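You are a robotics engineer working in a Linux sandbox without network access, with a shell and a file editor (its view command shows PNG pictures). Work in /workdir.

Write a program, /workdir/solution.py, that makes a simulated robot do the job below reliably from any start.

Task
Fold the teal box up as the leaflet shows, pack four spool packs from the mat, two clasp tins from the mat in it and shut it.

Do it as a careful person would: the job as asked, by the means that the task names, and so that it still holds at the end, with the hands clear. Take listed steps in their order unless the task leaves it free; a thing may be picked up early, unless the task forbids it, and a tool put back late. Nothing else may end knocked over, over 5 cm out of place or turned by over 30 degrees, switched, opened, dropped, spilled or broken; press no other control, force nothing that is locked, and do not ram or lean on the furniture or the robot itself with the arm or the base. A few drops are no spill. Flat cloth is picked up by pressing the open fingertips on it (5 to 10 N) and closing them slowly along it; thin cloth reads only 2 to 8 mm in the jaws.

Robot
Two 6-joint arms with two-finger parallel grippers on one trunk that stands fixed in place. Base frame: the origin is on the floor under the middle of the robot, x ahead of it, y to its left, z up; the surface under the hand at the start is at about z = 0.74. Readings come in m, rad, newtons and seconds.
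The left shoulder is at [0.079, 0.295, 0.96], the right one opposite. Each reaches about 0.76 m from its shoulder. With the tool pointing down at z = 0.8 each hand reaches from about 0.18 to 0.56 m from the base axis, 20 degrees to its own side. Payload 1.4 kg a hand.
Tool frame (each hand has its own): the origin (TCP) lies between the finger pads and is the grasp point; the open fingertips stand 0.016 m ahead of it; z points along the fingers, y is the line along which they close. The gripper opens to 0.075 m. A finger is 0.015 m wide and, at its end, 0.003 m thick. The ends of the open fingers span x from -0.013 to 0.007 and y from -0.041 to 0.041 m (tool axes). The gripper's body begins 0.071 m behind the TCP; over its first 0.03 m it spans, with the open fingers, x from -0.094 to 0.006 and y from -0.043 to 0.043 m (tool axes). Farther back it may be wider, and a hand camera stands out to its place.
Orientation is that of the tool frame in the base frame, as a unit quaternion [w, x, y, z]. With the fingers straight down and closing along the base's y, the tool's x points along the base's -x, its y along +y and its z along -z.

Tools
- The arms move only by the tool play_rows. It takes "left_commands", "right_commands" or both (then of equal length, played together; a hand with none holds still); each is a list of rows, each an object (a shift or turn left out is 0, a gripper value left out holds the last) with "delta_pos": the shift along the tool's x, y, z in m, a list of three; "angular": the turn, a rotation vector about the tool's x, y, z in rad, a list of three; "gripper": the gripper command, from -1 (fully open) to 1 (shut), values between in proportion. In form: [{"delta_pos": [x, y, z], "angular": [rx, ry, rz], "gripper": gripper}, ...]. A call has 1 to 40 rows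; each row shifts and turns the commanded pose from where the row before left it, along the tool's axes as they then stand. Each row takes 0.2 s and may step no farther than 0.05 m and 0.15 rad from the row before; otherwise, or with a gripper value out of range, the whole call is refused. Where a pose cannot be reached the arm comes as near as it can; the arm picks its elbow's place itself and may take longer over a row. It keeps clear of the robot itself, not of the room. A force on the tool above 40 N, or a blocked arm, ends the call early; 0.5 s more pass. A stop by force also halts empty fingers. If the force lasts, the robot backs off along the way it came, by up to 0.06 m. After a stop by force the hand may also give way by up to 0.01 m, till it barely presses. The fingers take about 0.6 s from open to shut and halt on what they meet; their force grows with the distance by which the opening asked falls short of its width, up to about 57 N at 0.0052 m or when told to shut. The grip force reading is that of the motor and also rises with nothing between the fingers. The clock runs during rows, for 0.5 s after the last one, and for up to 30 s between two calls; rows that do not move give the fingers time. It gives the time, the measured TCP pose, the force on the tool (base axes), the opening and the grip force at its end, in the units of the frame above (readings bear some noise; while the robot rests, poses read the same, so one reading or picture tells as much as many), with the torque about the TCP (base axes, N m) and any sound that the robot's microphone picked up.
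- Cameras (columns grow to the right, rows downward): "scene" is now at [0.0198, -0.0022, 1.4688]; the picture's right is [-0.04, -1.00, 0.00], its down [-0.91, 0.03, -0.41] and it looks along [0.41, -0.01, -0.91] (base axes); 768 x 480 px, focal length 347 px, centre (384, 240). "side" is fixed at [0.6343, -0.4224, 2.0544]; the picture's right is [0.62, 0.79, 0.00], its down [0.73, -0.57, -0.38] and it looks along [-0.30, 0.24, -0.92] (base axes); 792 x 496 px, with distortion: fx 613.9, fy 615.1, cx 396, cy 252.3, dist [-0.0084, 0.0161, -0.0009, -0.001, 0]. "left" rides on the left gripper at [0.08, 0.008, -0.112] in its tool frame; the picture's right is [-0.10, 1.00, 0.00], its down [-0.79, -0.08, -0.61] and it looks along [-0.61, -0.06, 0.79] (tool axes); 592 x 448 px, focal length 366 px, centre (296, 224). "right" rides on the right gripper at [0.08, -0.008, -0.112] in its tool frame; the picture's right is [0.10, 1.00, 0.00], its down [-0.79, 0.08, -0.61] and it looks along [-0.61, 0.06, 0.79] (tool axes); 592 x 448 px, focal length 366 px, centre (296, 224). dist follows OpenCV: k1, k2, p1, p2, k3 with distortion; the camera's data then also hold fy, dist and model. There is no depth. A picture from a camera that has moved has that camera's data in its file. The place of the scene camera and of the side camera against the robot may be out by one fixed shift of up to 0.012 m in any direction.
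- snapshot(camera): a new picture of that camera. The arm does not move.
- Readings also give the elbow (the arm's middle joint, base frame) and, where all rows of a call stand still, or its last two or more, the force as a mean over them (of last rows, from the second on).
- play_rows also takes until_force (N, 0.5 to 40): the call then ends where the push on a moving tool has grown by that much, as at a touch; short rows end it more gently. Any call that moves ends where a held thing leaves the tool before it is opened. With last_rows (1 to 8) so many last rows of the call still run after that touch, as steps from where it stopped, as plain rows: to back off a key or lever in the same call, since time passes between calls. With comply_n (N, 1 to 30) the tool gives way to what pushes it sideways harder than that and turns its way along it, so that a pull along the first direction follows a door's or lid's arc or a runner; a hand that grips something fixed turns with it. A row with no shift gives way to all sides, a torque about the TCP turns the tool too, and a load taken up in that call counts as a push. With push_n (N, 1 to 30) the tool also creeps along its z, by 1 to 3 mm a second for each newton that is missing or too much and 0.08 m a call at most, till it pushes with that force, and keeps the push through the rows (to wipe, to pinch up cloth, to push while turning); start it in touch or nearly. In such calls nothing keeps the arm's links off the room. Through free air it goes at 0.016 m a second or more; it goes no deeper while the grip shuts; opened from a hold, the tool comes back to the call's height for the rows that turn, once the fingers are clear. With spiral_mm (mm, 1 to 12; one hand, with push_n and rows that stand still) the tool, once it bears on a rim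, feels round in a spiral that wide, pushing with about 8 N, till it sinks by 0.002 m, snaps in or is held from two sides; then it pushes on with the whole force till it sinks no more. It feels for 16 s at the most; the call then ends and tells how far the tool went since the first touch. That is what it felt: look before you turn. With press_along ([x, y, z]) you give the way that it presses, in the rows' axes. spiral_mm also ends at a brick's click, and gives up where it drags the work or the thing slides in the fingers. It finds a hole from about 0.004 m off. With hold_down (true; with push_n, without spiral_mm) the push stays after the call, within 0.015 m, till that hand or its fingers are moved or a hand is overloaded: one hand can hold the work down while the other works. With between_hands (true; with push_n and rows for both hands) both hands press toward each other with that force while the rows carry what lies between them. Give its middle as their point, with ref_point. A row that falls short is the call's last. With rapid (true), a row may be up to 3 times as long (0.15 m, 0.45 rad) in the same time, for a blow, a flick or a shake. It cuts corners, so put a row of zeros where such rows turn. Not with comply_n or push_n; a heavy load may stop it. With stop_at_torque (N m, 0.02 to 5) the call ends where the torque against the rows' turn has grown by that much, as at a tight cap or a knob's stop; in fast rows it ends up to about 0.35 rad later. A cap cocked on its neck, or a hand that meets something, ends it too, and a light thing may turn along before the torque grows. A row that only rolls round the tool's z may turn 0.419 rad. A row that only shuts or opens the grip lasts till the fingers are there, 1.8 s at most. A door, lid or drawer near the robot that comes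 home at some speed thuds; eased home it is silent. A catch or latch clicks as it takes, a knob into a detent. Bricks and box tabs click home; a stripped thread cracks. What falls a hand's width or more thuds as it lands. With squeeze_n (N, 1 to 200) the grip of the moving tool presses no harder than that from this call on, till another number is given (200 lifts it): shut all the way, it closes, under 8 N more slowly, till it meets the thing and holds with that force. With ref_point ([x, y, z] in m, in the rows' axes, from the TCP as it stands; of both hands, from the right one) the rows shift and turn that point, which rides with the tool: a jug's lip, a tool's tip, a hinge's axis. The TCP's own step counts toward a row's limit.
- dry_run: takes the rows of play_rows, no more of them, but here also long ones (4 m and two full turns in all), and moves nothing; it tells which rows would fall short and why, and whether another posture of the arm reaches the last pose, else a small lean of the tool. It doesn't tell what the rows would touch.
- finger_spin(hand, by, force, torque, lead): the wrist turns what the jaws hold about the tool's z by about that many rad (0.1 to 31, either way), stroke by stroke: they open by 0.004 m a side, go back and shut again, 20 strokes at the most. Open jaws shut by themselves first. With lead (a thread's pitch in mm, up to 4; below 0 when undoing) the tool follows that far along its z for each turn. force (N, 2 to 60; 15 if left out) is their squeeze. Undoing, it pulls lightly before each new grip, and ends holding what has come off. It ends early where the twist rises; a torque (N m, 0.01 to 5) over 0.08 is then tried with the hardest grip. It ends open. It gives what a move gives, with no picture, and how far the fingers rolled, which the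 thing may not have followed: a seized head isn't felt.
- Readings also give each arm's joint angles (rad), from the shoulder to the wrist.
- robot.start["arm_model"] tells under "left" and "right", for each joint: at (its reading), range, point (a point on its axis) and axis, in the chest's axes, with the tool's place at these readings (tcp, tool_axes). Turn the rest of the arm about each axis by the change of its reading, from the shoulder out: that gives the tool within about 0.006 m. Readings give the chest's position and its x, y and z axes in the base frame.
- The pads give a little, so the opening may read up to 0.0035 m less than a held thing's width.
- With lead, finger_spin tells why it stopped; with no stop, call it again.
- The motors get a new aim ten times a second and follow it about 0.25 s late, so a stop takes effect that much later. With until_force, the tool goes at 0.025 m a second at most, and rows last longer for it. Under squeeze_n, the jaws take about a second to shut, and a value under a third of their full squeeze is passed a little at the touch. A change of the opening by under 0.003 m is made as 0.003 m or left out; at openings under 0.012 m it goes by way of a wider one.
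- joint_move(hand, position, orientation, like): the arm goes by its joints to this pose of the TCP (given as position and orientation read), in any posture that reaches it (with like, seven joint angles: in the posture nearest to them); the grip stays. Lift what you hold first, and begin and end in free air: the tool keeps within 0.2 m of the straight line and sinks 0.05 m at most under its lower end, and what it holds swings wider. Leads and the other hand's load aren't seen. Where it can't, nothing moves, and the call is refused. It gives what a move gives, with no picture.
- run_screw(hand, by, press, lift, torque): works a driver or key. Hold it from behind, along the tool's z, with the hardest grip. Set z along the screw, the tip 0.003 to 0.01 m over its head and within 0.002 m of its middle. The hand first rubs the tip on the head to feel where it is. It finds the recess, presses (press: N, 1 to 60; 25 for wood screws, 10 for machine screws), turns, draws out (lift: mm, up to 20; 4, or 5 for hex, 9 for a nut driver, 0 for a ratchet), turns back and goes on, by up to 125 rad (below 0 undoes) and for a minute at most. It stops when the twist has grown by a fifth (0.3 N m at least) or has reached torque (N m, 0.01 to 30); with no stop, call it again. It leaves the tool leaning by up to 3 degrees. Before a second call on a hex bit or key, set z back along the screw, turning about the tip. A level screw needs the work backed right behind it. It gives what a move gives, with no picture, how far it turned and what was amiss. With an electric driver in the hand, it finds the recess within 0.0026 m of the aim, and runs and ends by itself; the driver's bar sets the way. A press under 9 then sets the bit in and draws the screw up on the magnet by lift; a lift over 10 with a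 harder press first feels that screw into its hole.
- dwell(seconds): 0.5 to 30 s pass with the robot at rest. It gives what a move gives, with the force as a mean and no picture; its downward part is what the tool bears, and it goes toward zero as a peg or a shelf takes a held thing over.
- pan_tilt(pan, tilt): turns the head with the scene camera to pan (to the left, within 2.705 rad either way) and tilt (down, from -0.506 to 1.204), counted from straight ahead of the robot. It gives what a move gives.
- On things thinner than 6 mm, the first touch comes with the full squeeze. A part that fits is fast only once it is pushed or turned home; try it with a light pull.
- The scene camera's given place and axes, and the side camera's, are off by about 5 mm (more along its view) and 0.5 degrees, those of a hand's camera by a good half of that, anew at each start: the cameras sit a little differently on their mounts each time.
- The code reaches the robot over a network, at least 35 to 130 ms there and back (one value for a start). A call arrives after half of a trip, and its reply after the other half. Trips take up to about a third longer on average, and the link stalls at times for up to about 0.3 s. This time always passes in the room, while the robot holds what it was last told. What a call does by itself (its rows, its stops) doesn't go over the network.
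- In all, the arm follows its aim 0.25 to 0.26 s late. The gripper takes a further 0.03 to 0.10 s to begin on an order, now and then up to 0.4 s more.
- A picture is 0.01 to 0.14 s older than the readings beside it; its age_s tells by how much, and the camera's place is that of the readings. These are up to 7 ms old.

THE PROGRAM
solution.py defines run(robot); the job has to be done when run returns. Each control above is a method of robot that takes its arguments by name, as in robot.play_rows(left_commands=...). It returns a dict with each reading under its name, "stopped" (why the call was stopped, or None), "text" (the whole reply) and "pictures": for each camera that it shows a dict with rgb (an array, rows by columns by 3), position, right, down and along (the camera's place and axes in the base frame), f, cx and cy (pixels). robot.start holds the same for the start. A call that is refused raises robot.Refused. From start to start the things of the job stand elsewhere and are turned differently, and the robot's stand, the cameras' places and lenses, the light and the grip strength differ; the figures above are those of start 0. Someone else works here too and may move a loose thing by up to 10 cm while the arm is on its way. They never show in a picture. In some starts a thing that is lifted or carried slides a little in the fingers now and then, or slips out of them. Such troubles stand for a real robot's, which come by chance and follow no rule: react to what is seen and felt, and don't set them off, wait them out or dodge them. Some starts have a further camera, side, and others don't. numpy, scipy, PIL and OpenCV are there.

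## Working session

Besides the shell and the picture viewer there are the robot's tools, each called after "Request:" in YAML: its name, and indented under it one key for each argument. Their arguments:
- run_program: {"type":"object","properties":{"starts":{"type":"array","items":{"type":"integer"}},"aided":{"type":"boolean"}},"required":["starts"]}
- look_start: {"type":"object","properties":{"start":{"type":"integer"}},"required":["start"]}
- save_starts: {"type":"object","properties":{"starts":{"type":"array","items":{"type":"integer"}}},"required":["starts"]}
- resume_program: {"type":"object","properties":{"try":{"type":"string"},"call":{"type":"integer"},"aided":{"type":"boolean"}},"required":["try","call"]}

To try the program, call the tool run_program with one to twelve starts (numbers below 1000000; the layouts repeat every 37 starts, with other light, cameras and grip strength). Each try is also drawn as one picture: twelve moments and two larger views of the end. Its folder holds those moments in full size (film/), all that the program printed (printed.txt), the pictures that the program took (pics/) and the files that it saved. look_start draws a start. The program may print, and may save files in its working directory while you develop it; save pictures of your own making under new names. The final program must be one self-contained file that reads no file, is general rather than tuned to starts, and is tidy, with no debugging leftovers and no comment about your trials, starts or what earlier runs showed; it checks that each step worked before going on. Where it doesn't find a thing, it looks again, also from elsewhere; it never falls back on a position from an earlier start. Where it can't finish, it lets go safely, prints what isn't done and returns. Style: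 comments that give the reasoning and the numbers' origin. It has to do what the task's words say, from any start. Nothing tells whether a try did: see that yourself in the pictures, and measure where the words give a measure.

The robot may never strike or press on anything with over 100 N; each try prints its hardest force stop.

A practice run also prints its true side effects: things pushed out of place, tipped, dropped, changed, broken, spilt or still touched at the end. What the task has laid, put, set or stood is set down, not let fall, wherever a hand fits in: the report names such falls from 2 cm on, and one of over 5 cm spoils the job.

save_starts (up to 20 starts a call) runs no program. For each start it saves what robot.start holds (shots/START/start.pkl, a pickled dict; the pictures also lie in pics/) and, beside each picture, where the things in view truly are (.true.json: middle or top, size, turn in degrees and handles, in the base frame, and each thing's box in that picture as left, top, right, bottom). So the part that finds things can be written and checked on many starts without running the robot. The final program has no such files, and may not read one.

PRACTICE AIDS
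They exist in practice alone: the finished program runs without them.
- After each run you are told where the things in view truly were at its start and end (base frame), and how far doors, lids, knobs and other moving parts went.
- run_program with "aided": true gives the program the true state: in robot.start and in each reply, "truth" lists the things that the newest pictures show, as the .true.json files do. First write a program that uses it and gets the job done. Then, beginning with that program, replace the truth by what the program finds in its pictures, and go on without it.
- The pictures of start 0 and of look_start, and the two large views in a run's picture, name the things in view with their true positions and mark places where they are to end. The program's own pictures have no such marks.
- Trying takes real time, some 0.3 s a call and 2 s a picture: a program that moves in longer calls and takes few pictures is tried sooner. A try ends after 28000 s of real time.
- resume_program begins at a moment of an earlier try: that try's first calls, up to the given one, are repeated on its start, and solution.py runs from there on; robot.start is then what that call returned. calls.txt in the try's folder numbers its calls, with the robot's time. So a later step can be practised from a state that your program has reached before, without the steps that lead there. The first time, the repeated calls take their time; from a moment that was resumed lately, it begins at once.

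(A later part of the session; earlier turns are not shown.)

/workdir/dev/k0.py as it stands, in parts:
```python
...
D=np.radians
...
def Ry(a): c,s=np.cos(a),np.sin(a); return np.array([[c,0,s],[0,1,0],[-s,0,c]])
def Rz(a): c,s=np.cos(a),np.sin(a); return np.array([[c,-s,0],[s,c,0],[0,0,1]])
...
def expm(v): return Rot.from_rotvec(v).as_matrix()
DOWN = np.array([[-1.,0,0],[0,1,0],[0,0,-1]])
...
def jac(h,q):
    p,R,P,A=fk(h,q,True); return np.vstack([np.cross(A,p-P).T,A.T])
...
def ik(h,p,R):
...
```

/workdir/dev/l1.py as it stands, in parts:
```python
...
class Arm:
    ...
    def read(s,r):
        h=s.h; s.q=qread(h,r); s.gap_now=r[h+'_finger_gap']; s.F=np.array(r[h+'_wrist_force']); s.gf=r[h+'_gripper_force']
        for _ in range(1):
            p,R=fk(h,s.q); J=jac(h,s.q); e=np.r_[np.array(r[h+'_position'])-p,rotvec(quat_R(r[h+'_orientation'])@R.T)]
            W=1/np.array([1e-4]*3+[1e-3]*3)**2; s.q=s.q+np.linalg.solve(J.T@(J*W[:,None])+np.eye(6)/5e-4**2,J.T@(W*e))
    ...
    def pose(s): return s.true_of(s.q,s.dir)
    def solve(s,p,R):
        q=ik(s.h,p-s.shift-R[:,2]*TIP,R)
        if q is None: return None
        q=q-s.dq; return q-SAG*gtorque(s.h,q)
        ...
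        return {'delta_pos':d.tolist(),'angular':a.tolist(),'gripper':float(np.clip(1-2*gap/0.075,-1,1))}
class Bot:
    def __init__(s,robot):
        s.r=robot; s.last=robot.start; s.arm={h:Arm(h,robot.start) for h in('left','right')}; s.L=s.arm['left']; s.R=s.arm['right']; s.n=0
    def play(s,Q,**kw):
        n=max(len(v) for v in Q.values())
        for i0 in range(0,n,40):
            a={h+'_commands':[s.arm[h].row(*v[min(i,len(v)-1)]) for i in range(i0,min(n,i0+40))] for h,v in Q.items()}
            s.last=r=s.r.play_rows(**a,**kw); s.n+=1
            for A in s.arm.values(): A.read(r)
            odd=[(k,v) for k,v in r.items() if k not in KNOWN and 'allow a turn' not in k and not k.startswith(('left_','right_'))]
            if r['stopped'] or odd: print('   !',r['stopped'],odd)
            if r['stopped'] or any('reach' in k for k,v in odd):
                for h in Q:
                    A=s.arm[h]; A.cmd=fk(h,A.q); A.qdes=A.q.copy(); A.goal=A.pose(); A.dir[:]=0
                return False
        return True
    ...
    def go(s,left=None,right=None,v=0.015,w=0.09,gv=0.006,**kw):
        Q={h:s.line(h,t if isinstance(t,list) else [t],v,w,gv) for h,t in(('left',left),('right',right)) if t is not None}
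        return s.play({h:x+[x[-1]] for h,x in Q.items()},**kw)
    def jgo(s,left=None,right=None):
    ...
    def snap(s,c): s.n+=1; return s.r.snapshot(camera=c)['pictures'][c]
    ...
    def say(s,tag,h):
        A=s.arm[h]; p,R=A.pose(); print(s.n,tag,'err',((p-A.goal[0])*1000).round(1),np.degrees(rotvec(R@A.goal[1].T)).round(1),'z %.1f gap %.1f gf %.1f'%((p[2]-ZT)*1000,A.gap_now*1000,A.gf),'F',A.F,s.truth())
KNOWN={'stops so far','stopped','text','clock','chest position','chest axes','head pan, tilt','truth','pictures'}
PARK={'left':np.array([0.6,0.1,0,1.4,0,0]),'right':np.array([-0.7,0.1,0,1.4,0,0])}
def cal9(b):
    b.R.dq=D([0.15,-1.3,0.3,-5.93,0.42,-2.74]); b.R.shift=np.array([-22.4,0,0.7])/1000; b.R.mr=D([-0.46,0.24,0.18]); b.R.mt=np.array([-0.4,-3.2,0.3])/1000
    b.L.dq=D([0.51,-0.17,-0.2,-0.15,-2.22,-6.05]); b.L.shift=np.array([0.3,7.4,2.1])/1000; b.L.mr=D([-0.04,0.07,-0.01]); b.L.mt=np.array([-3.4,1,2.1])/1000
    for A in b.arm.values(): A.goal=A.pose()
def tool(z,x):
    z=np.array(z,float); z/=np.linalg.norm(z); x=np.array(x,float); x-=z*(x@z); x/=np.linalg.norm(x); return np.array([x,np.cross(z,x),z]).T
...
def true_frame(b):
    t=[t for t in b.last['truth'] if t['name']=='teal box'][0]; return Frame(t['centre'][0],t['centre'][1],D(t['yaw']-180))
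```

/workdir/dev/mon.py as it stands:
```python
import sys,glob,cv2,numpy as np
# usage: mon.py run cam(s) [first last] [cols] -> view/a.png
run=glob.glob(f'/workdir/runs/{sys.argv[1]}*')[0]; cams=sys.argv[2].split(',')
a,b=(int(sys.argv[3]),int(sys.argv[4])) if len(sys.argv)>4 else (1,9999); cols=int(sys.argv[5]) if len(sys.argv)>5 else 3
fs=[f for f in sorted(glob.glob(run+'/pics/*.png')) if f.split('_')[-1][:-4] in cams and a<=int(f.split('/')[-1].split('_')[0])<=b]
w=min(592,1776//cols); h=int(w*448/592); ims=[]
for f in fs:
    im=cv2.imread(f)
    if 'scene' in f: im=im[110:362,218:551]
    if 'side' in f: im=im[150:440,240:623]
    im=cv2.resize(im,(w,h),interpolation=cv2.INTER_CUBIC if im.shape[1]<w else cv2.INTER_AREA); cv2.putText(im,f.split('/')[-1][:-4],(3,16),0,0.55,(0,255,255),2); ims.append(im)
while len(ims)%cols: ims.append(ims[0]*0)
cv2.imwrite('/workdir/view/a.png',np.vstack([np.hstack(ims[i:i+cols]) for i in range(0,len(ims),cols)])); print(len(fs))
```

```bash
cd /workdir; cat > dev/mock.py <<'E'
# kinematic stand-in for the robot: catches unreachable poses and typos before a real try
import sys,pickle,json,glob,copy,numpy as np
ns={}; exec(open('/workdir/dev/k0.py').read(),ns)
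class Mock:
    class Refused(Exception): pass
    def __init__(s,n):
        s.start=pickle.load(open(f'/workdir/shots/{n}/start.pkl','rb')); th={}
        for f in glob.glob(f'/workdir/shots/{n}/pics/*.true.json'):
            for t in json.load(open(f))['things']: th[t['name'],tuple(t.get('centre',t.get('top',[])))]=t
        s.start['truth']=list(th.values()); s.r=dict(s.start); s.n=0; s.rows=0
        s.pose={h:[np.array(s.r[h+'_position']),ns['quat_R'](s.r[h+'_orientation'])] for h in('left','right')}
    def play_rows(s,**kw):
        s.n+=1
        for h in('left','right'):
            for row in kw.get(h+'_commands') or []:
                p,R=s.pose[h]; s.pose[h]=[p+R@row['delta_pos'],R@ns['expm'](row['angular'])]; s.r[h+'_finger_gap']=(1-row['gripper'])*0.0375
            p,R=s.pose[h]; q=ns['ik'](h,p,R); k=1 if h=='right' else -1
            s.r[h+'_position']=p.tolist(); s.r[h+'_orientation']=np.roll(ns['Rot'].from_matrix(R).as_quat(),1).tolist()
            s.r[h+'_joint angles']=[k*q[0],q[1],0,q[2]+np.pi/2,q[3],-k*q[4]+np.pi/2,k*q[5]]
        s.r['stopped']=None; s.r['pictures']={}; return dict(s.r)
    def snapshot(s,camera): return {'pictures':s.start['pictures']}
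    def pan_tilt(s,**k): return dict(s.r)
    def dwell(s,**k): return dict(s.r)
if __name__=='__main__':
    import runpy,os; os.makedirs('/tmp/mock',exist_ok=True); os.chdir('/tmp/mock')
    m=Mock(int(sys.argv[1])); runpy.run_path('/workdir/solution.py')['run'](m); print('calls',m.n)
E
cat > dev/e7.py <<'E'
def run(robot):
    np.set_printoptions(precision=4,suppress=True,linewidth=200)
    b=Bot(robot); cal9(b)
    b.jgo(left=PARK['left'],right=PARK['right']); robot.pan_tilt(pan=-0.2,tilt=1.0); b.snap('scene')
    B=true_frame(b); B0=B
    R=Rz(D(10))@DOWN
    for k in range(3):
        need=B.o[0]-(B0.o[0]-0.065)
        if need<0.01: break
        b.jgo(right=(B.p(0.05,-0.03,0.03),R,0.075)); b.go(right=(B.p(0.05,-0.03,-0.013),R),v=0.005); b.say('pressed','right')
        b.go(right=(B.p(0.05-need-0.005,-0.03,-0.013),R),v=0.008); b.say('dragged','right'); b.go(right=(B.p(0.05-need,-0.03,0.05),R))
        B=true_frame(b)
    b.jgo(right=PARK['right']); b.snap('scene'); b.snap('side'); B=true_frame(b)
E
cat dev/k0.py dev/l1.py dev/e7.py > solution.py; python3 dev/mock.py 9 | tail -3
```

```text
   ! None [('arm_model', {'left': {'at': [0.20298, 0.12339, 0.0, 1.66138, 1.34757, 1.55422, 0.19565], 'range': [[-2.58309, 3.01942], [-1.53589, 2.05949], [0.0, 0.0], [0.03491, 3.05433], [-1.53589, 1.53589], [0.03491, 3.10669], [-2.05949, 2.05949]], 'point': [[0.06, 0.3, -0.0409], [0.0796, 0.2959, 0.0], [0.0796, 0.2959, 0.0], [0.1114, 0.2894, 0.262], [0.3584, 0.2386, 0.2686], [0.3977, 0.2305, 0.195], [0.3592, 0.2378, 0.1593]], 'axis': [[0.0, 0.0, -1.0], [0.2016, 0.9795, 0.0], [0.0, 0.0, 0.0], [0.2016, 0.9795, 0.0], [0.2016, 0.9795, 0.0], [0.9794, -0.2016, 0.0091], [-0.0056, 0.0181, 0.9998]], 'slides': [False, False, False, False, False, False, False], 'tcp': [0.316, 0.2357, 0.0281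], 'tool_axes': [[-1.0, 0.0074, -0.0057], [0.0075, 0.9998, -0.0181], [0.0056, -0.0181, -0.9998]]}, 'right': {'at': [0.80442, 0.35692, 0.0, 1.42838, 1.38282, 1.55387, 0.78837], 'range': [[-2.58309, 3.01942], [-1.53589, 2.05949], [0.0, 0.0], [0.03491, 3.05433], [-1.53589, 1.53589], [0.03491, 3.10669], [-2.05949, 2.05949]], 'point': [[0.06, -0.3, -0.0409], [0.0739, -0.2856, 0.0], [0.0739, -0.2856, 0.0], [0.1378, -0.2191, 0.2474], [0.3127, -0.0374, 0.2538], [0.3387, -0.0104, 0.1788], [0.3103, -0.0391, 0.1446]], 'axis': [[0.0, 0.0, 1.0], [-0.7205, 0.6935, 0.0], [0.0, 0.0, 0.0], [-0.7205, 0.6935, 0.0], [-0.7205, 0.6935, 0.0], [-0.6932, -0.7202, 0.0266], [-0.0306, -0.0075, -0.9995]], 'slides': [False, False, False, False, False, False, False], 'tcp': [0.2623, -0.0408, 0.015], 'tool_axes': [[-0.9994, -0.0157, 0.0307], [-0.016, 0.9999, -0.007], [-0.0306, -0.0075, -0.9995]]}})]
   ! None [('arm_model', {'left': {'at': [0.20298, 0.12339, 0.0, 1.66138, 1.34757, 1.55422, 0.19565], 'range': [[-2.58309, 3.01942], [-1.53589, 2.05949], [0.0, 0.0], [0.03491, 3.05433], [-1.53589, 1.53589], [0.03491, 3.10669], [-2.05949, 2.05949]], 'point': [[0.06, 0.3, -0.0409], [0.0796, 0.2959, 0.0], [0.0796, 0.2959, 0.0], [0.1114, 0.2894, 0.262], [0.3584, 0.2386, 0.2686], [0.3977, 0.2305, 0.195], [0.3592, 0.2378, 0.1593]], 'axis': [[0.0, 0.0, -1.0], [0.2016, 0.9795, 0.0], [0.0, 0.0, 0.0], [0.2016, 0.9795, 0.0], [0.2016, 0.9795, 0.0], [0.9794, -0.2016, 0.0091], [-0.0056, 0.0181, 0.9998]], 'slides': [False, False, False, False, False, False, False], 'tcp': [0.316, 0.2357, 0.0281], 'tool_axes': [[-1.0, 0.0074, -0.0057], [0.0075, 0.9998, -0.0181], [0.0056, -0.0181, -0.9998]]}, 'right': {'at': [0.80442, 0.35692, 0.0, 1.42838, 1.38282, 1.55387, 0.78837], 'range': [[-2.58309, 3.01942], [-1.53589, 2.05949], [0.0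, 0.0], [0.03491, 3.05433], [-1.53589, 1.53589], [0.03491, 3.10669], [-2.05949, 2.05949]], 'point': [[0.06, -0.3, -0.0409], [0.0739, -0.2856, 0.0], [0.0739, -0.2856, 0.0], [0.1378, -0.2191, 0.2474], [0.3127, -0.0374, 0.2538], [0.3387, -0.0104, 0.1788], [0.3103, -0.0391, 0.1446]], 'axis': [[0.0, 0.0, 1.0], [-0.7205, 0.6935, 0.0], [0.0, 0.0, 0.0], [-0.7205, 0.6935, 0.0], [-0.7205, 0.6935, 0.0], [-0.6932, -0.7202, 0.0266], [-0.0306, -0.0075, -0.9995]], 'slides': [False, False, False, False, False, False, False], 'tcp': [0.2623, -0.0408, 0.015], 'tool_axes': [[-0.9994, -0.0157, 0.0307], [-0.016, 0.9999, -0.007], [-0.0306, -0.0075, -0.9995]]}})]
calls 14
```

Request:
run_program:
  starts: [9]
  aided: true

```text
start 9: the program ran to its end; ended at 39 s after 18 calls; force stops 0; side effects: none; picture: runs/014_start9/film.png
truly, at the start (base frame, m): teal box middle [0.397, -0.143, 0.741], turned -173.0 degrees; spool pack middle [0.456, 0.171, 0.759], turned -85.0 degrees; teal box inside top [0.397, -0.145, 0.743], turned -173.0 degrees; spool pack middle [0.368, 0.173, 0.759], turned -96.0 degrees; spool pack middle [0.371, 0.267, 0.759], turned -87.0 degrees; spool pack middle [0.459, 0.265, 0.759], turned -93.0 degrees; clasp tin middle [0.544, 0.169, 0.756], turned -91.0 degrees; clasp tin middle [0.547, 0.263, 0.756], turned -91.0 degrees; teal box right front ear middle [0.262, -0.046, 0.741], turned to -0.0 degrees (shut 90.0, open 0.0); teal box wall top middle [0.38, -0.001, 0.741], turned to -0.0 degrees (shut 90.0, open 0.0); teal box front wall middle [0.384, -0.03, 0.741], turned to -0.0 degrees (shut 90.0, open 0.0); teal box inner wall middle [0.377, 0.028, 0.741], turned to -0.0 degrees (shut 90.0, open 0.0); teal box right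 side middle [0.275, -0.157, 0.741], turned to 0.0 degrees (shut 90.0, open 0.0); mat middle [0.457, 0.218, 0.742], turned -91.0 degrees; teal box right back ear middle [0.288, -0.269, 0.741], turned to 0.0 degrees (shut 90.0, open 0.0); teal box left front ear middle [0.506, -0.017, 0.741], turned to -0.0 degrees (shut 90.0, open 0.0)
truly, at the end (base frame, m): teal box middle [0.357, -0.138, 0.741], turned -172.0 degrees; spool pack middle [0.456, 0.171, 0.759], turned -85.0 degrees; teal box inside top [0.357, -0.139, 0.743], turned -172.0 degrees; spool pack middle [0.368, 0.173, 0.759], turned -96.0 degrees; spool pack middle [0.371, 0.267, 0.759], turned -87.0 degrees; spool pack middle [0.459, 0.265, 0.759], turned -93.0 degrees; clasp tin middle [0.544, 0.169, 0.756], turned -91.0 degrees; clasp tin middle [0.547, 0.263, 0.756], turned -91.0 degrees; teal box right lid wing middle [0.276, -0.376, 0.742], turned to 0.0 degrees (shut 90.0, open 0.0); teal box lid flap middle [0.401, -0.459, 0.741], turned to 0.0 degrees (shut 90.0, open 0.0); teal box lid middle [0.387, -0.357, 0.741], turned to 0.0 degrees (shut 90.0, open 0.0); teal box right back ear middle [0.25, -0.266, 0.742], turned to 0.1 degrees (shut 90.0, open 0.0); teal box back wall middle [0.372, -0.25, 0.741], turned to -0.0 degrees (shut 90.0, open 0.0); teal box left lid wing middle [0.499, -0.345, 0.742], turned to 0.0 degrees (shut 90.0, open 0.0); mat middle [0.457, 0.218, 0.742], turned -91.0 degrees; teal box right side middle [0.235, -0.154, 0.742], turned to 0.1 degrees (shut 90.0, open 0.0)
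truly, parts that move: teal box right front ear turns from 90 (shut) to 0 (open) degrees: -0 at the start, -0 to -0 on the way, -0 at the end; teal box wall top turns from 90 (shut) to 0 (open) degrees: -0 at the start, -0 to -0 on the way, 0 at the end; teal box front wall turns from 90 (shut) to 0 (open) degrees: -0 at the start, -0 to -0 on the way, 0 at the end; teal box inner wall turns from 90 (shut) to 0 (open) degrees: -0 at the start, -0 to -0 on the way, -0 at the end; teal box right side turns from 90 (shut) to 0 (open) degrees: 0 at the start, 0 to 0.1 on the way, 0.1 at the end; teal box right back ear turns from 90 (shut) to 0 (open) degrees: 0 at the start, 0 to 0.1 on the way, 0.1 at the end; teal box left front ear turns from 90 (shut) to 0 (open) degrees: -0 at the start, -0 to -0 on the way, 0 at the end; teal box right lid wing turns from 90 (shut) to 0 (open) degrees: 0 at the start, 0 to 0 on the way, 0 at the end
4 pressed err [-0.6  1.7 15.9] [-0.4 -0.2  0.1] z 2.9 gap 74.8 gf 0.0 F [-0.2 -0.6  9.3] box [0.397, -0.143, 0.741] -173.0 t0 
5 dragged err [36.1  6.4 16.2] [ 1.4 -7.6 -0.5] z 3.2 gap 75.0 gf 0.0 F [9.7 1.  4.8] box [0.377, -0.145, 0.741] -173.0 t0 
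8 pressed err [ 2.2 -5.6 16.3] [-0.9 -0.2  0. ] z 3.3 gap 74.8 gf 0.0 F [-1.9  0.1 10.1] box [0.377, -0.146, 0.741] -173.0 t0 
9 dragged err [34.2  3.1 16.1] [ 1.  -6.9 -1. ] z 3.1 gap 74.8 gf 0.1 F [10.   0.7  5.3] box [0.366, -0.142, 0.741] -173.0 t0 
12 pressed err [ 1.2 -6.8 16.5] [-0.9 -0.3  0.1] z 3.5 gap 74.8 gf 0.0 F [ 0.   0.6 10.3] box [0.365, -0.142, 0.741] -173.0 t0 
13 dragged err [29.1  0.9 16.2] [ 0.5 -5.9 -0.9] z 3.2 gap 74.8 gf 0.1 F [9.5 0.2 5. ] box [0.358, -0.138, 0.741] -172.0 t0
```

```bash
cd /workdir; sed -i "s/KNOWN={'stops so far'/KNOWN={'arm_model','stops so far'/" dev/l1.py; python3 dev/mon.py 014 scene,side 1 999 3; cat runs/014_start9/calls.txt | tail -5; python3 - <<'E'
import pickle
L=pickle.load(open('runs/006_start9/log.pkl','rb')); print(type(L),len(L)); x=L[0]; print(type(x), x.keys() if isinstance(x,dict) else [type(y) for y in x])
E
```

```text
3
14 32.1 s play_rows
15 33.9 s play_rows
16 38.3 s play_rows
17 38.4 s snapshot
18 38.5 s snapshot
<class 'list'> 45
<class 'tuple'> [<class 'str'>, <class 'dict'>, <class 'dict'>]
```

View /workdir/view/a.png

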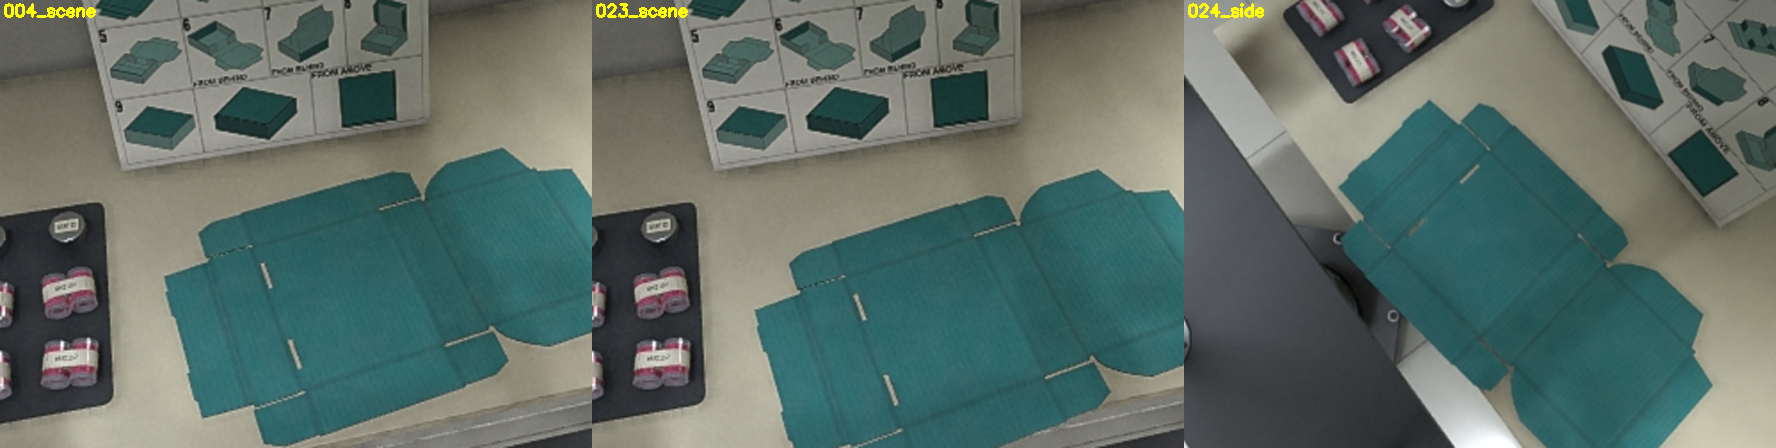

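```bash
cd /workdir; python3 - <<'E'
import re
s=open('dev/l1.py').read()
s=s.replace("            odd=[(k,v)","            for h,A in s.arm.items(): LOG.append((s.n,h,h in Q,ik(h,*A.cmd),A.q.copy(),A.F.copy(),np.array(r[h+'_wrist_torque']),A.dir.copy()))\n            pickle.dump(LOG,open('log.pkl','wb'))\n            odd=[(k,v)")
s=s.replace("class Bot:","LOG=[]\nclass Bot:")
open('dev/l1.py','w').write(s)
E
cat > dev/e7.py <<'E'
def run(robot):
    np.set_printoptions(precision=4,suppress=True,linewidth=200)
    b=Bot(robot); cal9(b)
    b.jgo(left=PARK['left'],right=PARK['right']); robot.pan_tilt(pan=-0.2,tilt=1.152); b.snap('scene')
    B=true_frame(b); B0=B
    R=Rz(D(10))@DOWN
    for k in range(3):
        need=B.o[0]-(B0.o[0]-0.065)
        if need<0.01: break
        b.jgo(right=(B.p(0.05,-0.03,0.03),R,0.075)); b.go(right=(B.p(0.05,-0.03,-0.008),R),v=0.005); b.say('pressed','right')
        b.go(right=(B.p(0.05-need-0.025,-0.03,-0.008),R),v=0.008); b.say('dragged','right'); b.go(right=(B.p(0.05-need,-0.03,0.05),R))
        B=true_frame(b)
    b.jgo(right=PARK['right']); b.snap('scene'); b.snap('side'); B=true_frame(b)
    Rl=Rz(D(-60))@Ry(D(-25))@DOWN
    b.jgo(left=(B.p(0.02,0.065,0.03),Rl,0.075)); b.go(left=(B.p(0.02,0.065,0.003),Rl),v=0.005); b.go(left=(B.p(0.02,0.065,-0.012),Rl),v=0.005); b.say('hold','left')
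    R=expm(B.v*D(-20))@tool(-B.z,-B.u)
    P=lambda u,z:(B.p(u,-0.06,z),R,0.0)
    b.jgo(right=P(-0.165,0.03)); b.go(right=P(-0.160,-0.025),v=0.005); b.say('down','right'); b.snap('side'); b.snap('left')
    def C(th,o): return P(-0.0965-0.053*np.cos(D(th))+0.006+o,0.053*np.sin(D(th))-0.025)
    for th in (10,20,30,45,60,75,90,105,120):
        o=0.006+0.014*min(1,th/90)
        b.go(right=[C(t,o) for t in np.arange(0,th+1,5)],v=0.006); b.say(f'th {th}','right')
        if th in(45,90): b.snap('left'); b.snap('side')
        b.go(right=[C(t,o) for t in np.arange(th,-1,-15)]+[P(-0.160,-0.025)],v=0.01); b.say('back','right')
    robot.dwell(seconds=10); b.go(right=P(-0.160,-0.025)); b.say('later','right')
E
cat dev/k0.py dev/l1.py dev/e7.py > solution.py; python3 dev/mock.py 9 | tail -3
```

```text
46 back err [ 1.3 -0.7  3.1] [-0.2 -1.6 -0.7] z -21.9 gap 0.0 gf 0.1 F [-0.5 -0.2  0.4] box [0.397, -0.143, 0.741] -173.0 t0 
47 later err [ 1.3 -0.7  3.1] [-0.2 -1.6 -0.7] z -21.9 gap 0.0 gf 0.1 F [-0.5 -0.2  0.4] box [0.397, -0.143, 0.741] -173.0 t0 
calls 38
```

Request:
run_program:
  starts: [9]
  aided: true

```text
start 9: the program ran to its end; ended at 80 s after 49 calls; force stops 0; side effects: order box is still touched; picture: runs/015_start9/film.png
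truly, at the start (base frame, m): teal box middle [0.397, -0.143, 0.741], turned -173.0 degrees; spool pack middle [0.456, 0.171, 0.759], turned -85.0 degrees; teal box inside top [0.397, -0.145, 0.743], turned -173.0 degrees; spool pack middle [0.368, 0.173, 0.759], turned -96.0 degrees; spool pack middle [0.371, 0.267, 0.759], turned -87.0 degrees; spool pack middle [0.459, 0.265, 0.759], turned -93.0 degrees; clasp tin middle [0.544, 0.169, 0.756], turned -91.0 degrees; clasp tin middle [0.547, 0.263, 0.756], turned -91.0 degrees; teal box right front ear middle [0.262, -0.046, 0.741], turned to -0.0 degrees (shut 90.0, open 0.0); teal box wall top middle [0.38, -0.001, 0.741], turned to -0.0 degrees (shut 90.0, open 0.0); teal box front wall middle [0.384, -0.03, 0.741], turned to -0.0 degrees (shut 90.0, open 0.0); teal box inner wall middle [0.377, 0.028, 0.741], turned to -0.0 degrees (shut 90.0, open 0.0); teal box right side middle [0.275, -0.157, 0.741], turned to 0.0 degrees (shut 90.0, open 0.0); mat middle [0.457, 0.218, 0.742], turned -91.0 degrees; teal box right back ear middle [0.288, -0.269, 0.741], turned to 0.0 degrees (shut 90.0, open 0.0); teal box left front ear middle [0.506, -0.017, 0.741], turned to -0.0 degrees (shut 90.0, open 0.0)
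truly, at the end (base frame, m): teal box middle [0.338, -0.147, 0.741], turned -171.0 degrees; spool pack middle [0.456, 0.171, 0.759], turned -85.0 degrees; teal box inside top [0.338, -0.148, 0.743], turned -171.0 degrees; spool pack middle [0.368, 0.173, 0.759], turned -96.0 degrees; spool pack middle [0.371, 0.267, 0.759], turned -87.0 degrees; spool pack middle [0.459, 0.265, 0.759], turned -93.0 degrees; clasp tin middle [0.544, 0.169, 0.756], turned -91.0 degrees; clasp tin middle [0.547, 0.263, 0.756], turned -91.0 degrees; teal box front wall middle [0.321, -0.035, 0.741], turned to 0.0 degrees (shut 90.0, open 0.0); teal box right back ear middle [0.233, -0.276, 0.742], turned to 0.1 degrees (shut 90.0, open 0.0); teal box wall top middle [0.317, -0.005, 0.742], turned to -0.0 degrees (shut 90.0, open 0.0); teal box right side middle [0.216, -0.165, 0.742], turned to 0.1 degrees (shut 90.0, open 0.0); teal box inner wall middle [0.312, 0.024, 0.742], turned to -0.0 degrees (shut 90.0, open 0.0); teal box left front ear middle [0.443, -0.017, 0.742], turned to 0.0 degrees (shut 90.0, open 0.0); teal box back wall middle [0.355, -0.259, 0.741], turned to 0.0 degrees (shut 90.0, open 0.0); teal box left side middle [0.46, -0.128, 0.742], turned to 0.1 degrees (shut 90.0, open 0.0)
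truly, parts that move: teal box right front ear turns from 90 (shut) to 0 (open) degrees: -0 at the start, -0 to -0 on the way, 0 at the end; teal box wall top turns from 90 (shut) to 0 (open) degrees: -0 at the start, -0 to -0 on the way, -0 at the end; teal box front wall turns from 90 (shut) to 0 (open) degrees: -0 at the start, -0 to 0.1 on the way, 0 at the end; teal box inner wall turns from 90 (shut) to 0 (open) degrees: -0 at the start, -0 to -0 on the way, -0 at the end; teal box right side turns from 90 (shut) to 0 (open) degrees: 0 at the start, 0 to 0.1 on the way, 0.1 at the end; teal box right back ear turns from 90 (shut) to 0 (open) degrees: 0 at the start, 0 to 0.1 on the way, 0.1 at the end; teal box left front ear turns from 90 (shut) to 0 (open) degrees: -0 at the start, -0 to -0 on the way, 0 at the end; teal box right lid wing turns from 90 (shut) to 0 (open) degrees: 0 at the start, 0 to 0 on the way, 0 at the end
can', "row 1 (row 1: the arm would meet the robot's body; short by 0.016 m and 0.035 rad)")]
37 th 75 err [-0.2 -0.3 -0.1] [ 0.1  0.1 -0.1] z 63.1 gap 0.0 gf 40.2 F [10.2 -0.3 12.3] box [0.338, -0.146, 0.741] -171.0 t0 
   ! None [('right hand out of reach, approached as far as the arm can', "row 5 (row 5: the arm would meet the robot's body; short by 0.01 m and 0.017 rad)")]
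38 back err [0.1 0.4 0.1] [-0.1 -0.1  0.1] z 34.3 gap 0.0 gf 39.5 F [-2.4 -1.3  4.3] box [0.338, -0.146, 0.741] -171.0 t0 
   ! None [('right hand out of reach, approached as far as the arm can', "row 1 (row 1: the arm would meet the robot's body; short by 0.017 m and 0.035 rad)")]
39 th 90 err [-0.1 -0.4 -0.1] [ 0.1  0.1 -0.1] z 34.3 gap 0.0 gf 40.0 F [-2.3 -2.7  4.8] box [0.338, -0.146, 0.741] -171.0 t0 
   ! None [('right hand out of reach, approached as far as the arm can', "row 1 (row 1: the arm would meet the robot's body; short by 0.019 m and 0.035 rad)")]
42 back err [0.1 0.4 0.1] [-0.1 -0.1  0.1] z 34.3 gap 0.0 gf 40.1 F [-3.1 -3.1  5.3] box [0.338, -0.146, 0.741] -171.0 t0 
   ! None [('right hand out of reach, approached as far as the arm can', "row 1 (row 1: the arm would meet the robot's body; short by 0.016 m and 0.035 rad)")]
43 th 105 err [ 0.  -0.4 -0.1] [ 0.1  0.1 -0.1] z 34.2 gap 0.0 gf 39.9 F [-3.4 -3.4  4.9] box [0.338, -0.146, 0.741] -171.0 t0 
   ! None [('right hand out of reach, approached as far as the arm can', "row 1 (row 1: the arm would meet the robot's body; short by 0.018 m and 0.035 rad)")]
44 back err [0.1 0.4 0.1] [-0.1 -0.1  0.1] z 34.1 gap 0.0 gf 40.0 F [-2.2 -2.9  4.7] box [0.338, -0.146, 0.741] -171.0 t0 
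   ! None [('right hand out of reach, approached as far as the arm can', "row 1 (row 1: the arm would meet the robot's body; short by 0.017 m and 0.035 rad)")]
45 th 120 err [ 0.4 -0.2 -0. ] [ 0.1  0.  -0.1] z 34.0 gap 0.0 gf 40.1 F [-2.2 -1.6  3.9] box [0.338, -0.146, 0.741] -171.0 t0 
   ! None [('right hand out of reach, approached as far as the arm can', "row 1 (row 1: the arm would meet the robot's body; short by 0.02 m and 0.035 rad)")]
46 back err [0.1 0.4 0.1] [-0.1 -0.1  0.1] z 34.0 gap 0.0 gf 40.0 F [-1.3 -1.4  3.7] box [0.338, -0.146, 0.741] -171.0 t0 
   ! None [('right hand out of reach, approached as far as the arm can', "row 1 (row 1: the arm would meet the robot's body; short by 0.025 m and 0.017 rad)")]
47 later err [-0.1  0.3 -0.1] [-0.1 -0.1  0.1] z 34.0 gap 0.0 gf 40.0 F [-1.3 -0.5  4.6] box [0.338, -0.147, 0.741] -171.0 t0
```

```bash
cd /workdir; head -30 runs/015_start9/printed.txt | cut -c1-220; cat > dev/t6.py <<'E'
exec(open('/workdir/dev/k0.py').read())
import sys,glob
np.set_printoptions(precision=3,suppress=True,linewidth=200)
L=[]
for r in sys.argv[1:]: L+=pickle.load(open(glob.glob(f'/workdir/runs/{r}*/log.pkl')[0],'rb'))
E=[];T=[]
for n,h,act,qc,q,F,M,d in L:
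    if qc is None or not act: continue
    tau=jac(h,q).T@np.r_[F,M]; e=q-qc
    E.append(e);T.append(tau)
    if n<20: print(n,h,e,tau)
E=np.array(E);T=np.array(T)
for j in range(6):
    ok=np.abs(E[:,j])>0
    k=np.polyfit(E[:,j],T[:,j],1); print(j,k,np.std(T[:,j]-np.polyval(k,E[:,j])))
E
python3 dev/t6.py 015
```

```text
4 pressed err [-0.4  1.6 10.8] [-0.3 -0.2  0.3] z 2.8 gap 74.8 gf 0.0 F [ 1.3 -0.5  8.7] box [0.397, -0.143, 0.741] -173.0 t0 
5 dragged err [28.9  5.7 11. ] [ 1.1 -6.  -0.7] z 3.0 gap 75.0 gf 0.0 F [9.  0.9 3.3] box [0.362, -0.147, 0.741] -172.0 t0 
8 pressed err [ 1.2 -4.9 11.6] [-1.  -0.4  0.2] z 3.6 gap 75.0 gf 0.0 F [-2.7 -0.1  8.7] box [0.361, -0.147, 0.741] -172.0 t0 
9 dragged err [27.2  4.2 11. ] [ 1.  -5.6 -0.8] z 3.0 gap 75.0 gf 0.1 F [9.4 1.5 3.3] box [0.345, -0.144, 0.741] -172.0 t0 
12 pressed err [-0.1 -2.3 11.8] [-0.8 -0.4 -0. ] z 3.8 gap 74.8 gf 0.1 F [ 0.  -0.4  9.8] box [0.344, -0.144, 0.741] -172.0 t0 
13 dragged err [25.7  3.1 11. ] [ 0.9 -5.2 -0.8] z 3.0 gap 74.8 gf 0.1 F [9.  0.4 3.3] box [0.338, -0.143, 0.741] -171.0 t0 
20 hold err [-3.2 -2.2 16.4] [-0.6  0.1 -0.8] z 4.4 gap 74.8 gf 0.1 F [-1.7  3.7 11.9] box [0.338, -0.145, 0.741] -171.0 t0 
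   ! None [('right hand out of reach, approached as far as the arm can', "row 15 (row 15: the arm would meet the robot's body; short by 0.006 m and 0.017 rad)")]
   ! None [('right hand out of reach, approached as far as the arm can', "row 1 (row 1: the arm would meet the robot's body; short by 0.014 m and 0.035 rad)")]
22 down err [ 0.   0.3 -0.1] [-0.1 -0.1  0.1] z 62.9 gap 0.0 gf 39.8 F [10.9 -1.2 11.1] box [0.338, -0.146, 0.741] -171.0 t0 
   ! None [('right hand out of reach, approached as far as the arm can', "row 1 (row 1: the arm would meet the robot's body; short by 0.016 m and 0.035 rad)")]
25 th 10 err [-0.3  0.9  0.1] [0.2 0.1 0.1] z 62.9 gap 0.0 gf 39.6 F [10.5 -1.1 11.2] box [0.338, -0.146, 0.741] -171.0 t0 
   ! None [('right hand out of reach, approached as far as the arm can', "row 1 (row 1: the arm would meet the robot's body; short by 0.018 m and 0.017 rad)")]
26 back err [ 0.   0.3 -0.1] [-0.1 -0.1  0.1] z 63.0 gap 0.0 gf 40.4 F [10.4 -1.4 12.1] box [0.338, -0.146, 0.741] -171.0 t0 
   ! None [('right hand out of reach, approached as far as the arm can', "row 1 (row 1: the arm would meet the robot's body; short by 0.016 m and 0.035 rad)")]
27 th 20 err [-0.1 -0.   0.1] [ 0.1  0.1 -0. ] z 63.0 gap 0.0 gf 39.4 F [11.1 -0.5 11. ] box [0.338, -0.146, 0.741] -171.0 t0 
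   ! None [('right hand out of reach, approached as far as the arm can', "row 1 (row 1: the arm would meet the robot's body; short by 0.018 m and 0.017 rad)")]
28 back err [0.2 0.3 0.1] [-0.1 -0.1  0.1] z 63.0 gap 0.0 gf 40.0 F [ 9.9 -0.5 11.5] box [0.338, -0.146, 0.741] -171.0 t0 
   ! None [('right hand out of reach, approached as far as the arm can', "row 1 (row 1: the arm would meet the robot's body; short by 0.015 m and 0.035 rad)")]
29 th 30 err [-0.  -0.3  0.1] [ 0.1  0.1 -0.1] z 63.0 gap 0.0 gf 39.8 F [10.5 -0.2 11.1] box [0.338, -0.146, 0.741] -171.0 t0 
   ! None [('right hand out of reach, approached as far as the arm can', "row 1 (row 1: the arm would meet the robot's body; short by 0.017 m and 0.017 rad)")]
30 back err [0.2 0.3 0.1] [-0.1 -0.1  0.1] z 63.0 gap 0.0 gf 40.1 F [11.  -0.9 11.4] box [0.338, -0.146, 0.741] -171.0 t0 
   ! None [('right hand out of reach, approached as far as the arm can', "row 1 (row 1: the arm would meet the robot's body; short by 0.016 m and 0.035 rad)")]
31 th 45 err [-0.  -0.3  0.1] [ 0.1  0.1 -0.1] z 63.0 gap 0.0 gf 40.0 F [10.2 -1.4 10.6] box [0.338, -0.146, 0.741] -171.0 t0 
   ! None [('right hand out of reach, approached as far as the arm can', "row 1 (row 1: the arm would meet the robot's body; short by 0.017 m and 0.035 rad)")]
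34 back err [0.2 0.3 0.1] [-0.1 -0.1  0.1] z 63.1 gap 0.0 gf 39.9 F [ 9.9 -0.7 10.7] box [0.338, -0.146, 0.741] -171.0 t0 
   ! None [('right hand out of reach, approached as far as the arm can', "row 1 (row 1: the arm would meet the robot's body; short by 0.015 m and 0.035 rad)")]
35 th 60 err [-0.  -0.3  0.1] [ 0.1  0.1 -0.1] z 63.1 gap 0.0 gf 39.4 F [ 9.3 -0.4 11.7] box [0.338, -0.146, 0.741] -171.0 t0 
   ! None [('right hand out of reach, approached as far as the arm can', "row 1 (row 1: the arm would meet the robot's body; short by 0.016 m and 0.035 rad)")]
36 back err [0.2 0.3 0.1] [-0.1 -0.1  0.1] z 63.1 gap 0.0 gf 39.9 F [10.7 -0.6 11.6] box [0.338, -0.146, 0.741] -171.0 t0 
1 left [-0.006  0.015  0.027 -0.017 -0.014 -0.013] [-0.189  0.683 -0.122 -0.821 -0.246 -0.13 ]
1 right [ 0.002  0.023 -0.02  -0.014  0.006  0.011] [ 0.362 -0.389 -2.246 -1.804  0.283  0.149]
3 right [-0.003 -0.024  0.009  0.021  0.014 -0.014] [ 0.015  1.549  3.543  2.933  0.04  -0.136]
4 right [-0.002 -0.044 -0.023  0.044  0.013 -0.012] [-0.332 -3.605 -1.783  0.342  0.128 -0.096]
5 right [-0.013 -0.007 -0.039 -0.037  0.004 -0.008] [-0.742 -2.886 -4.036 -2.002 -0.284 -0.059]
6 right [ 0.006  0.035  0.015 -0.019  0.002  0.014] [ 0.299  1.611  1.065 -0.113  0.242  0.155]
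7 right [ 0.005 -0.024  0.02  -0.014  0.002  0.011] [0.284 1.022 2.878 2.123 0.201 0.064]
8 right [ 0.005 -0.048 -0.023  0.049  0.002  0.007] [ 0.199 -2.578 -0.354  1.202  0.291  0.059]
9 right [-0.015 -0.008 -0.036 -0.033  0.004 -0.007] [-0.645 -3.028 -4.292 -2.165 -0.176  0.026]
10 right [ 0.006  0.033  0.013 -0.016  0.004  0.01 ] [ 0.5    1.078  0.469 -0.346  0.254  0.14 ]
11 right [-0.006 -0.018  0.016  0.018  0.004 -0.016] [-0.133  1.178  3.071  2.305 -0.086 -0.199]
12 right [-0.007 -0.052 -0.018  0.048  0.004 -0.012] [-0.135 -3.356 -1.4    0.645  0.189 -0.058]
13 right [-0.017 -0.007 -0.037 -0.025  0.002 -0.009] [-1.014 -2.857 -3.957 -1.957 -0.211 -0.003]
14 right [ 0.008  0.033  0.014 -0.017  0.002  0.012] [ 0.091  1.311  0.659 -0.298  0.126  0.126]
15 right [ 0.01   0.024  0.01  -0.013 -0.018  0.019] [ 0.307  0.943  0.891 -0.148  0.133  0.157]
18 left [ 0.006 -0.03  -0.004  0.015  0.013 -0.011] [ 0.244 -1.988 -1.015 -0.087  0.196 -0.054]
19 left [ 0.004 -0.033 -0.01   0.024  0.013 -0.01 ] [ 0.591 -1.613 -0.682  0.048  0.186 -0.037]
0 [ 2.149 -0.071] 0.32893719394924653
1 [ 0.031 -0.702] 1.4728649980113808
2 [ 5.351 -0.887] 2.295493100733601
3 [0.053 0.131] 1.0874457239267568
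4 [ 0.179 -0.032] 0.17050852177889322
5 [ 1.053 -0.116] 0.18371164808460302
```

```bash
cd /workdir; cat > dev/t6.py <<'E'
exec(open('/workdir/dev/k0.py').read())
import sys,glob
np.set_printoptions(precision=3,suppress=True,linewidth=200)
L=[]
for r in sys.argv[1:]: L+=pickle.load(open(glob.glob(f'/workdir/runs/{r}*/log.pkl')[0],'rb'))
L=[l for l in L if l[3] is not None and l[0]<21 and l[0]>1]
for name,f in (('full',lambda J:np.linalg.inv(J.T)[:3]),('lsq',lambda J:np.linalg.pinv(J[:3].T)),('3',lambda J:np.c_[np.linalg.inv(J[:3,:3].T),np.zeros((3,3))])):
    A=[];y=[]
    for n,h,act,qc,q,F,M,d in L:
        A.append(f(jac(h,q))*(q-qc)); y.append(F)
    A=np.vstack(A); y=np.concatenate(y); k=np.linalg.lstsq(A,y,rcond=None)[0]; print(name,k,np.std(A@k-y))
for n,h,act,qc,q,F,M,d in L:
    if act: 
        J=jac(h,q); print(n,h,q-qc,F,M,np.linalg.solve(J.T,np.array([80,80,80,10,10,10])*(q-qc)),np.linalg.solve(J.T,np.array([80,80,80,40,10,10])*(q-qc))[:3])
E
python3 dev/t6.py 015
```

```text
full [ 46.636  45.352  29.199   7.393 -43.594   4.288] 2.127144130785944
lsq [ 68.304  42.385  44.848  33.442  15.645 -19.811] 2.1642737202224374
3 [48.607 47.039 24.68   0.     0.     0.   ] 2.3304962977630717
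3 right [-0.003 -0.024  0.009  0.021  0.014 -0.014] [-11.1  -3.7   1.3] [0.04 0.11 0.03] [-13.367  -4.989   2.613   1.248  -3.087   0.023] [-10.9    -4.18    4.338]
4 right [-0.002 -0.044 -0.023  0.044  0.013 -0.012] [ 1.3 -0.5  8.7] [0.22 0.08 0.03] [2.522 0.211 8.906 0.052 0.459 0.077] [ 7.823  1.958 12.253]
5 right [-0.013 -0.007 -0.039 -0.037  0.004 -0.008] [9.  0.9 3.3] [ 0.06 -0.01  0.05] [15.13   2.378  2.016 -0.586  3.146  0.018] [12.36   1.312 -1.303]
6 right [ 0.006  0.035  0.015 -0.019  0.002  0.014] [-1.6  0.7 -4.6] [ 0.08 -0.07 -0.11] [ 1.387  2.108 -7.14  -0.449  0.672 -0.032] [-0.048  1.586 -8.871]
7 right [ 0.005 -0.024  0.02  -0.014  0.002  0.011] [-9.1 -1.9  1.2] [ 0.07 -0.11 -0.1 ] [-18.043  -4.654   1.392   1.244  -4.43   -0.067] [-19.361  -5.107   0.157]
8 right [ 0.005 -0.048 -0.023  0.049  0.002  0.007] [-2.7 -0.1  8.7] [ 0.13  0.04 -0.08] [ 0.32   1.225 10.328 -0.169 -0.109 -0.021] [ 4.948  2.814 14.237]
9 right [-0.015 -0.008 -0.036 -0.033  0.004 -0.007] [9.4 1.5 3.3] [ 0.1  -0.03 -0.01] [13.92   1.369  2.22  -0.389  2.871 -0.018] [11.489  0.439 -0.691]
10 right [ 0.006  0.033  0.013 -0.016  0.004  0.01 ] [-0.6  1.5 -3.6] [ 0.03 -0.11 -0.06] [ 1.711  2.126 -6.648 -0.44   0.745 -0.006] [ 0.488  1.681 -8.124]
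11 right [-0.006 -0.018  0.016  0.018  0.004 -0.016] [-8.1 -3.6  1.4] [-0.01  0.14  0.08] [-11.433  -5.751   2.096   1.268  -2.676   0.019] [-9.959 -5.189  3.634]
12 right [-0.007 -0.052 -0.018  0.048  0.004 -0.012] [ 0.  -0.4  9.8] [0.21 0.02 0.  ] [-2.133 -2.38  11.144  0.541 -0.8    0.001] [ 1.988 -0.815 15.07 ]
13 right [-0.017 -0.007 -0.037 -0.025  0.002 -0.009] [9.  0.4 3.3] [ 0.22  0.03 -0.03] [14.655  1.502  2.334 -0.476  3.09  -0.014] [12.776  0.754  0.096]
14 right [ 0.008  0.033  0.014 -0.017  0.002  0.012] [-0.5  0.4 -4.1] [ 0.07 -0.07 -0.1 ] [ 1.225  2.345 -6.628 -0.486  0.625  0.001] [-0.055  1.857 -8.166]
15 right [ 0.01   0.024  0.01  -0.013 -0.018  0.019] [ 0.8  1.3 -4.2] [-0.14  0.   -0.1 ] [ 5.139  0.075 -3.193  0.016  1.155 -0.085] [ 5.016  0.188 -4.836]
18 left [ 0.006 -0.03  -0.004  0.015  0.013 -0.011] [-0.2  0.7  4.8] [ 0.1  -0.03  0.12] [-2.612  4.697  5.784 -0.637 -0.375  0.099] [-1.89   3.769  7.118]
19 left [ 0.004 -0.033 -0.01   0.024  0.013 -0.01 ] [0.4 1.3 4.2] [0.07 0.12 0.07] [-1.337  2.59   7.175 -0.009  0.046  0.113] [-0.117  1.012  9.195]
20 left [ 0.004 -0.065 -0.015  0.052  0.008 -0.009] [-1.7  3.7 11.9] [ 0.04  0.26 -0.01] [-4.062  6.482 14.108 -0.345 -0.099  0.043] [-1.357  3.018 18.53 ]
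```

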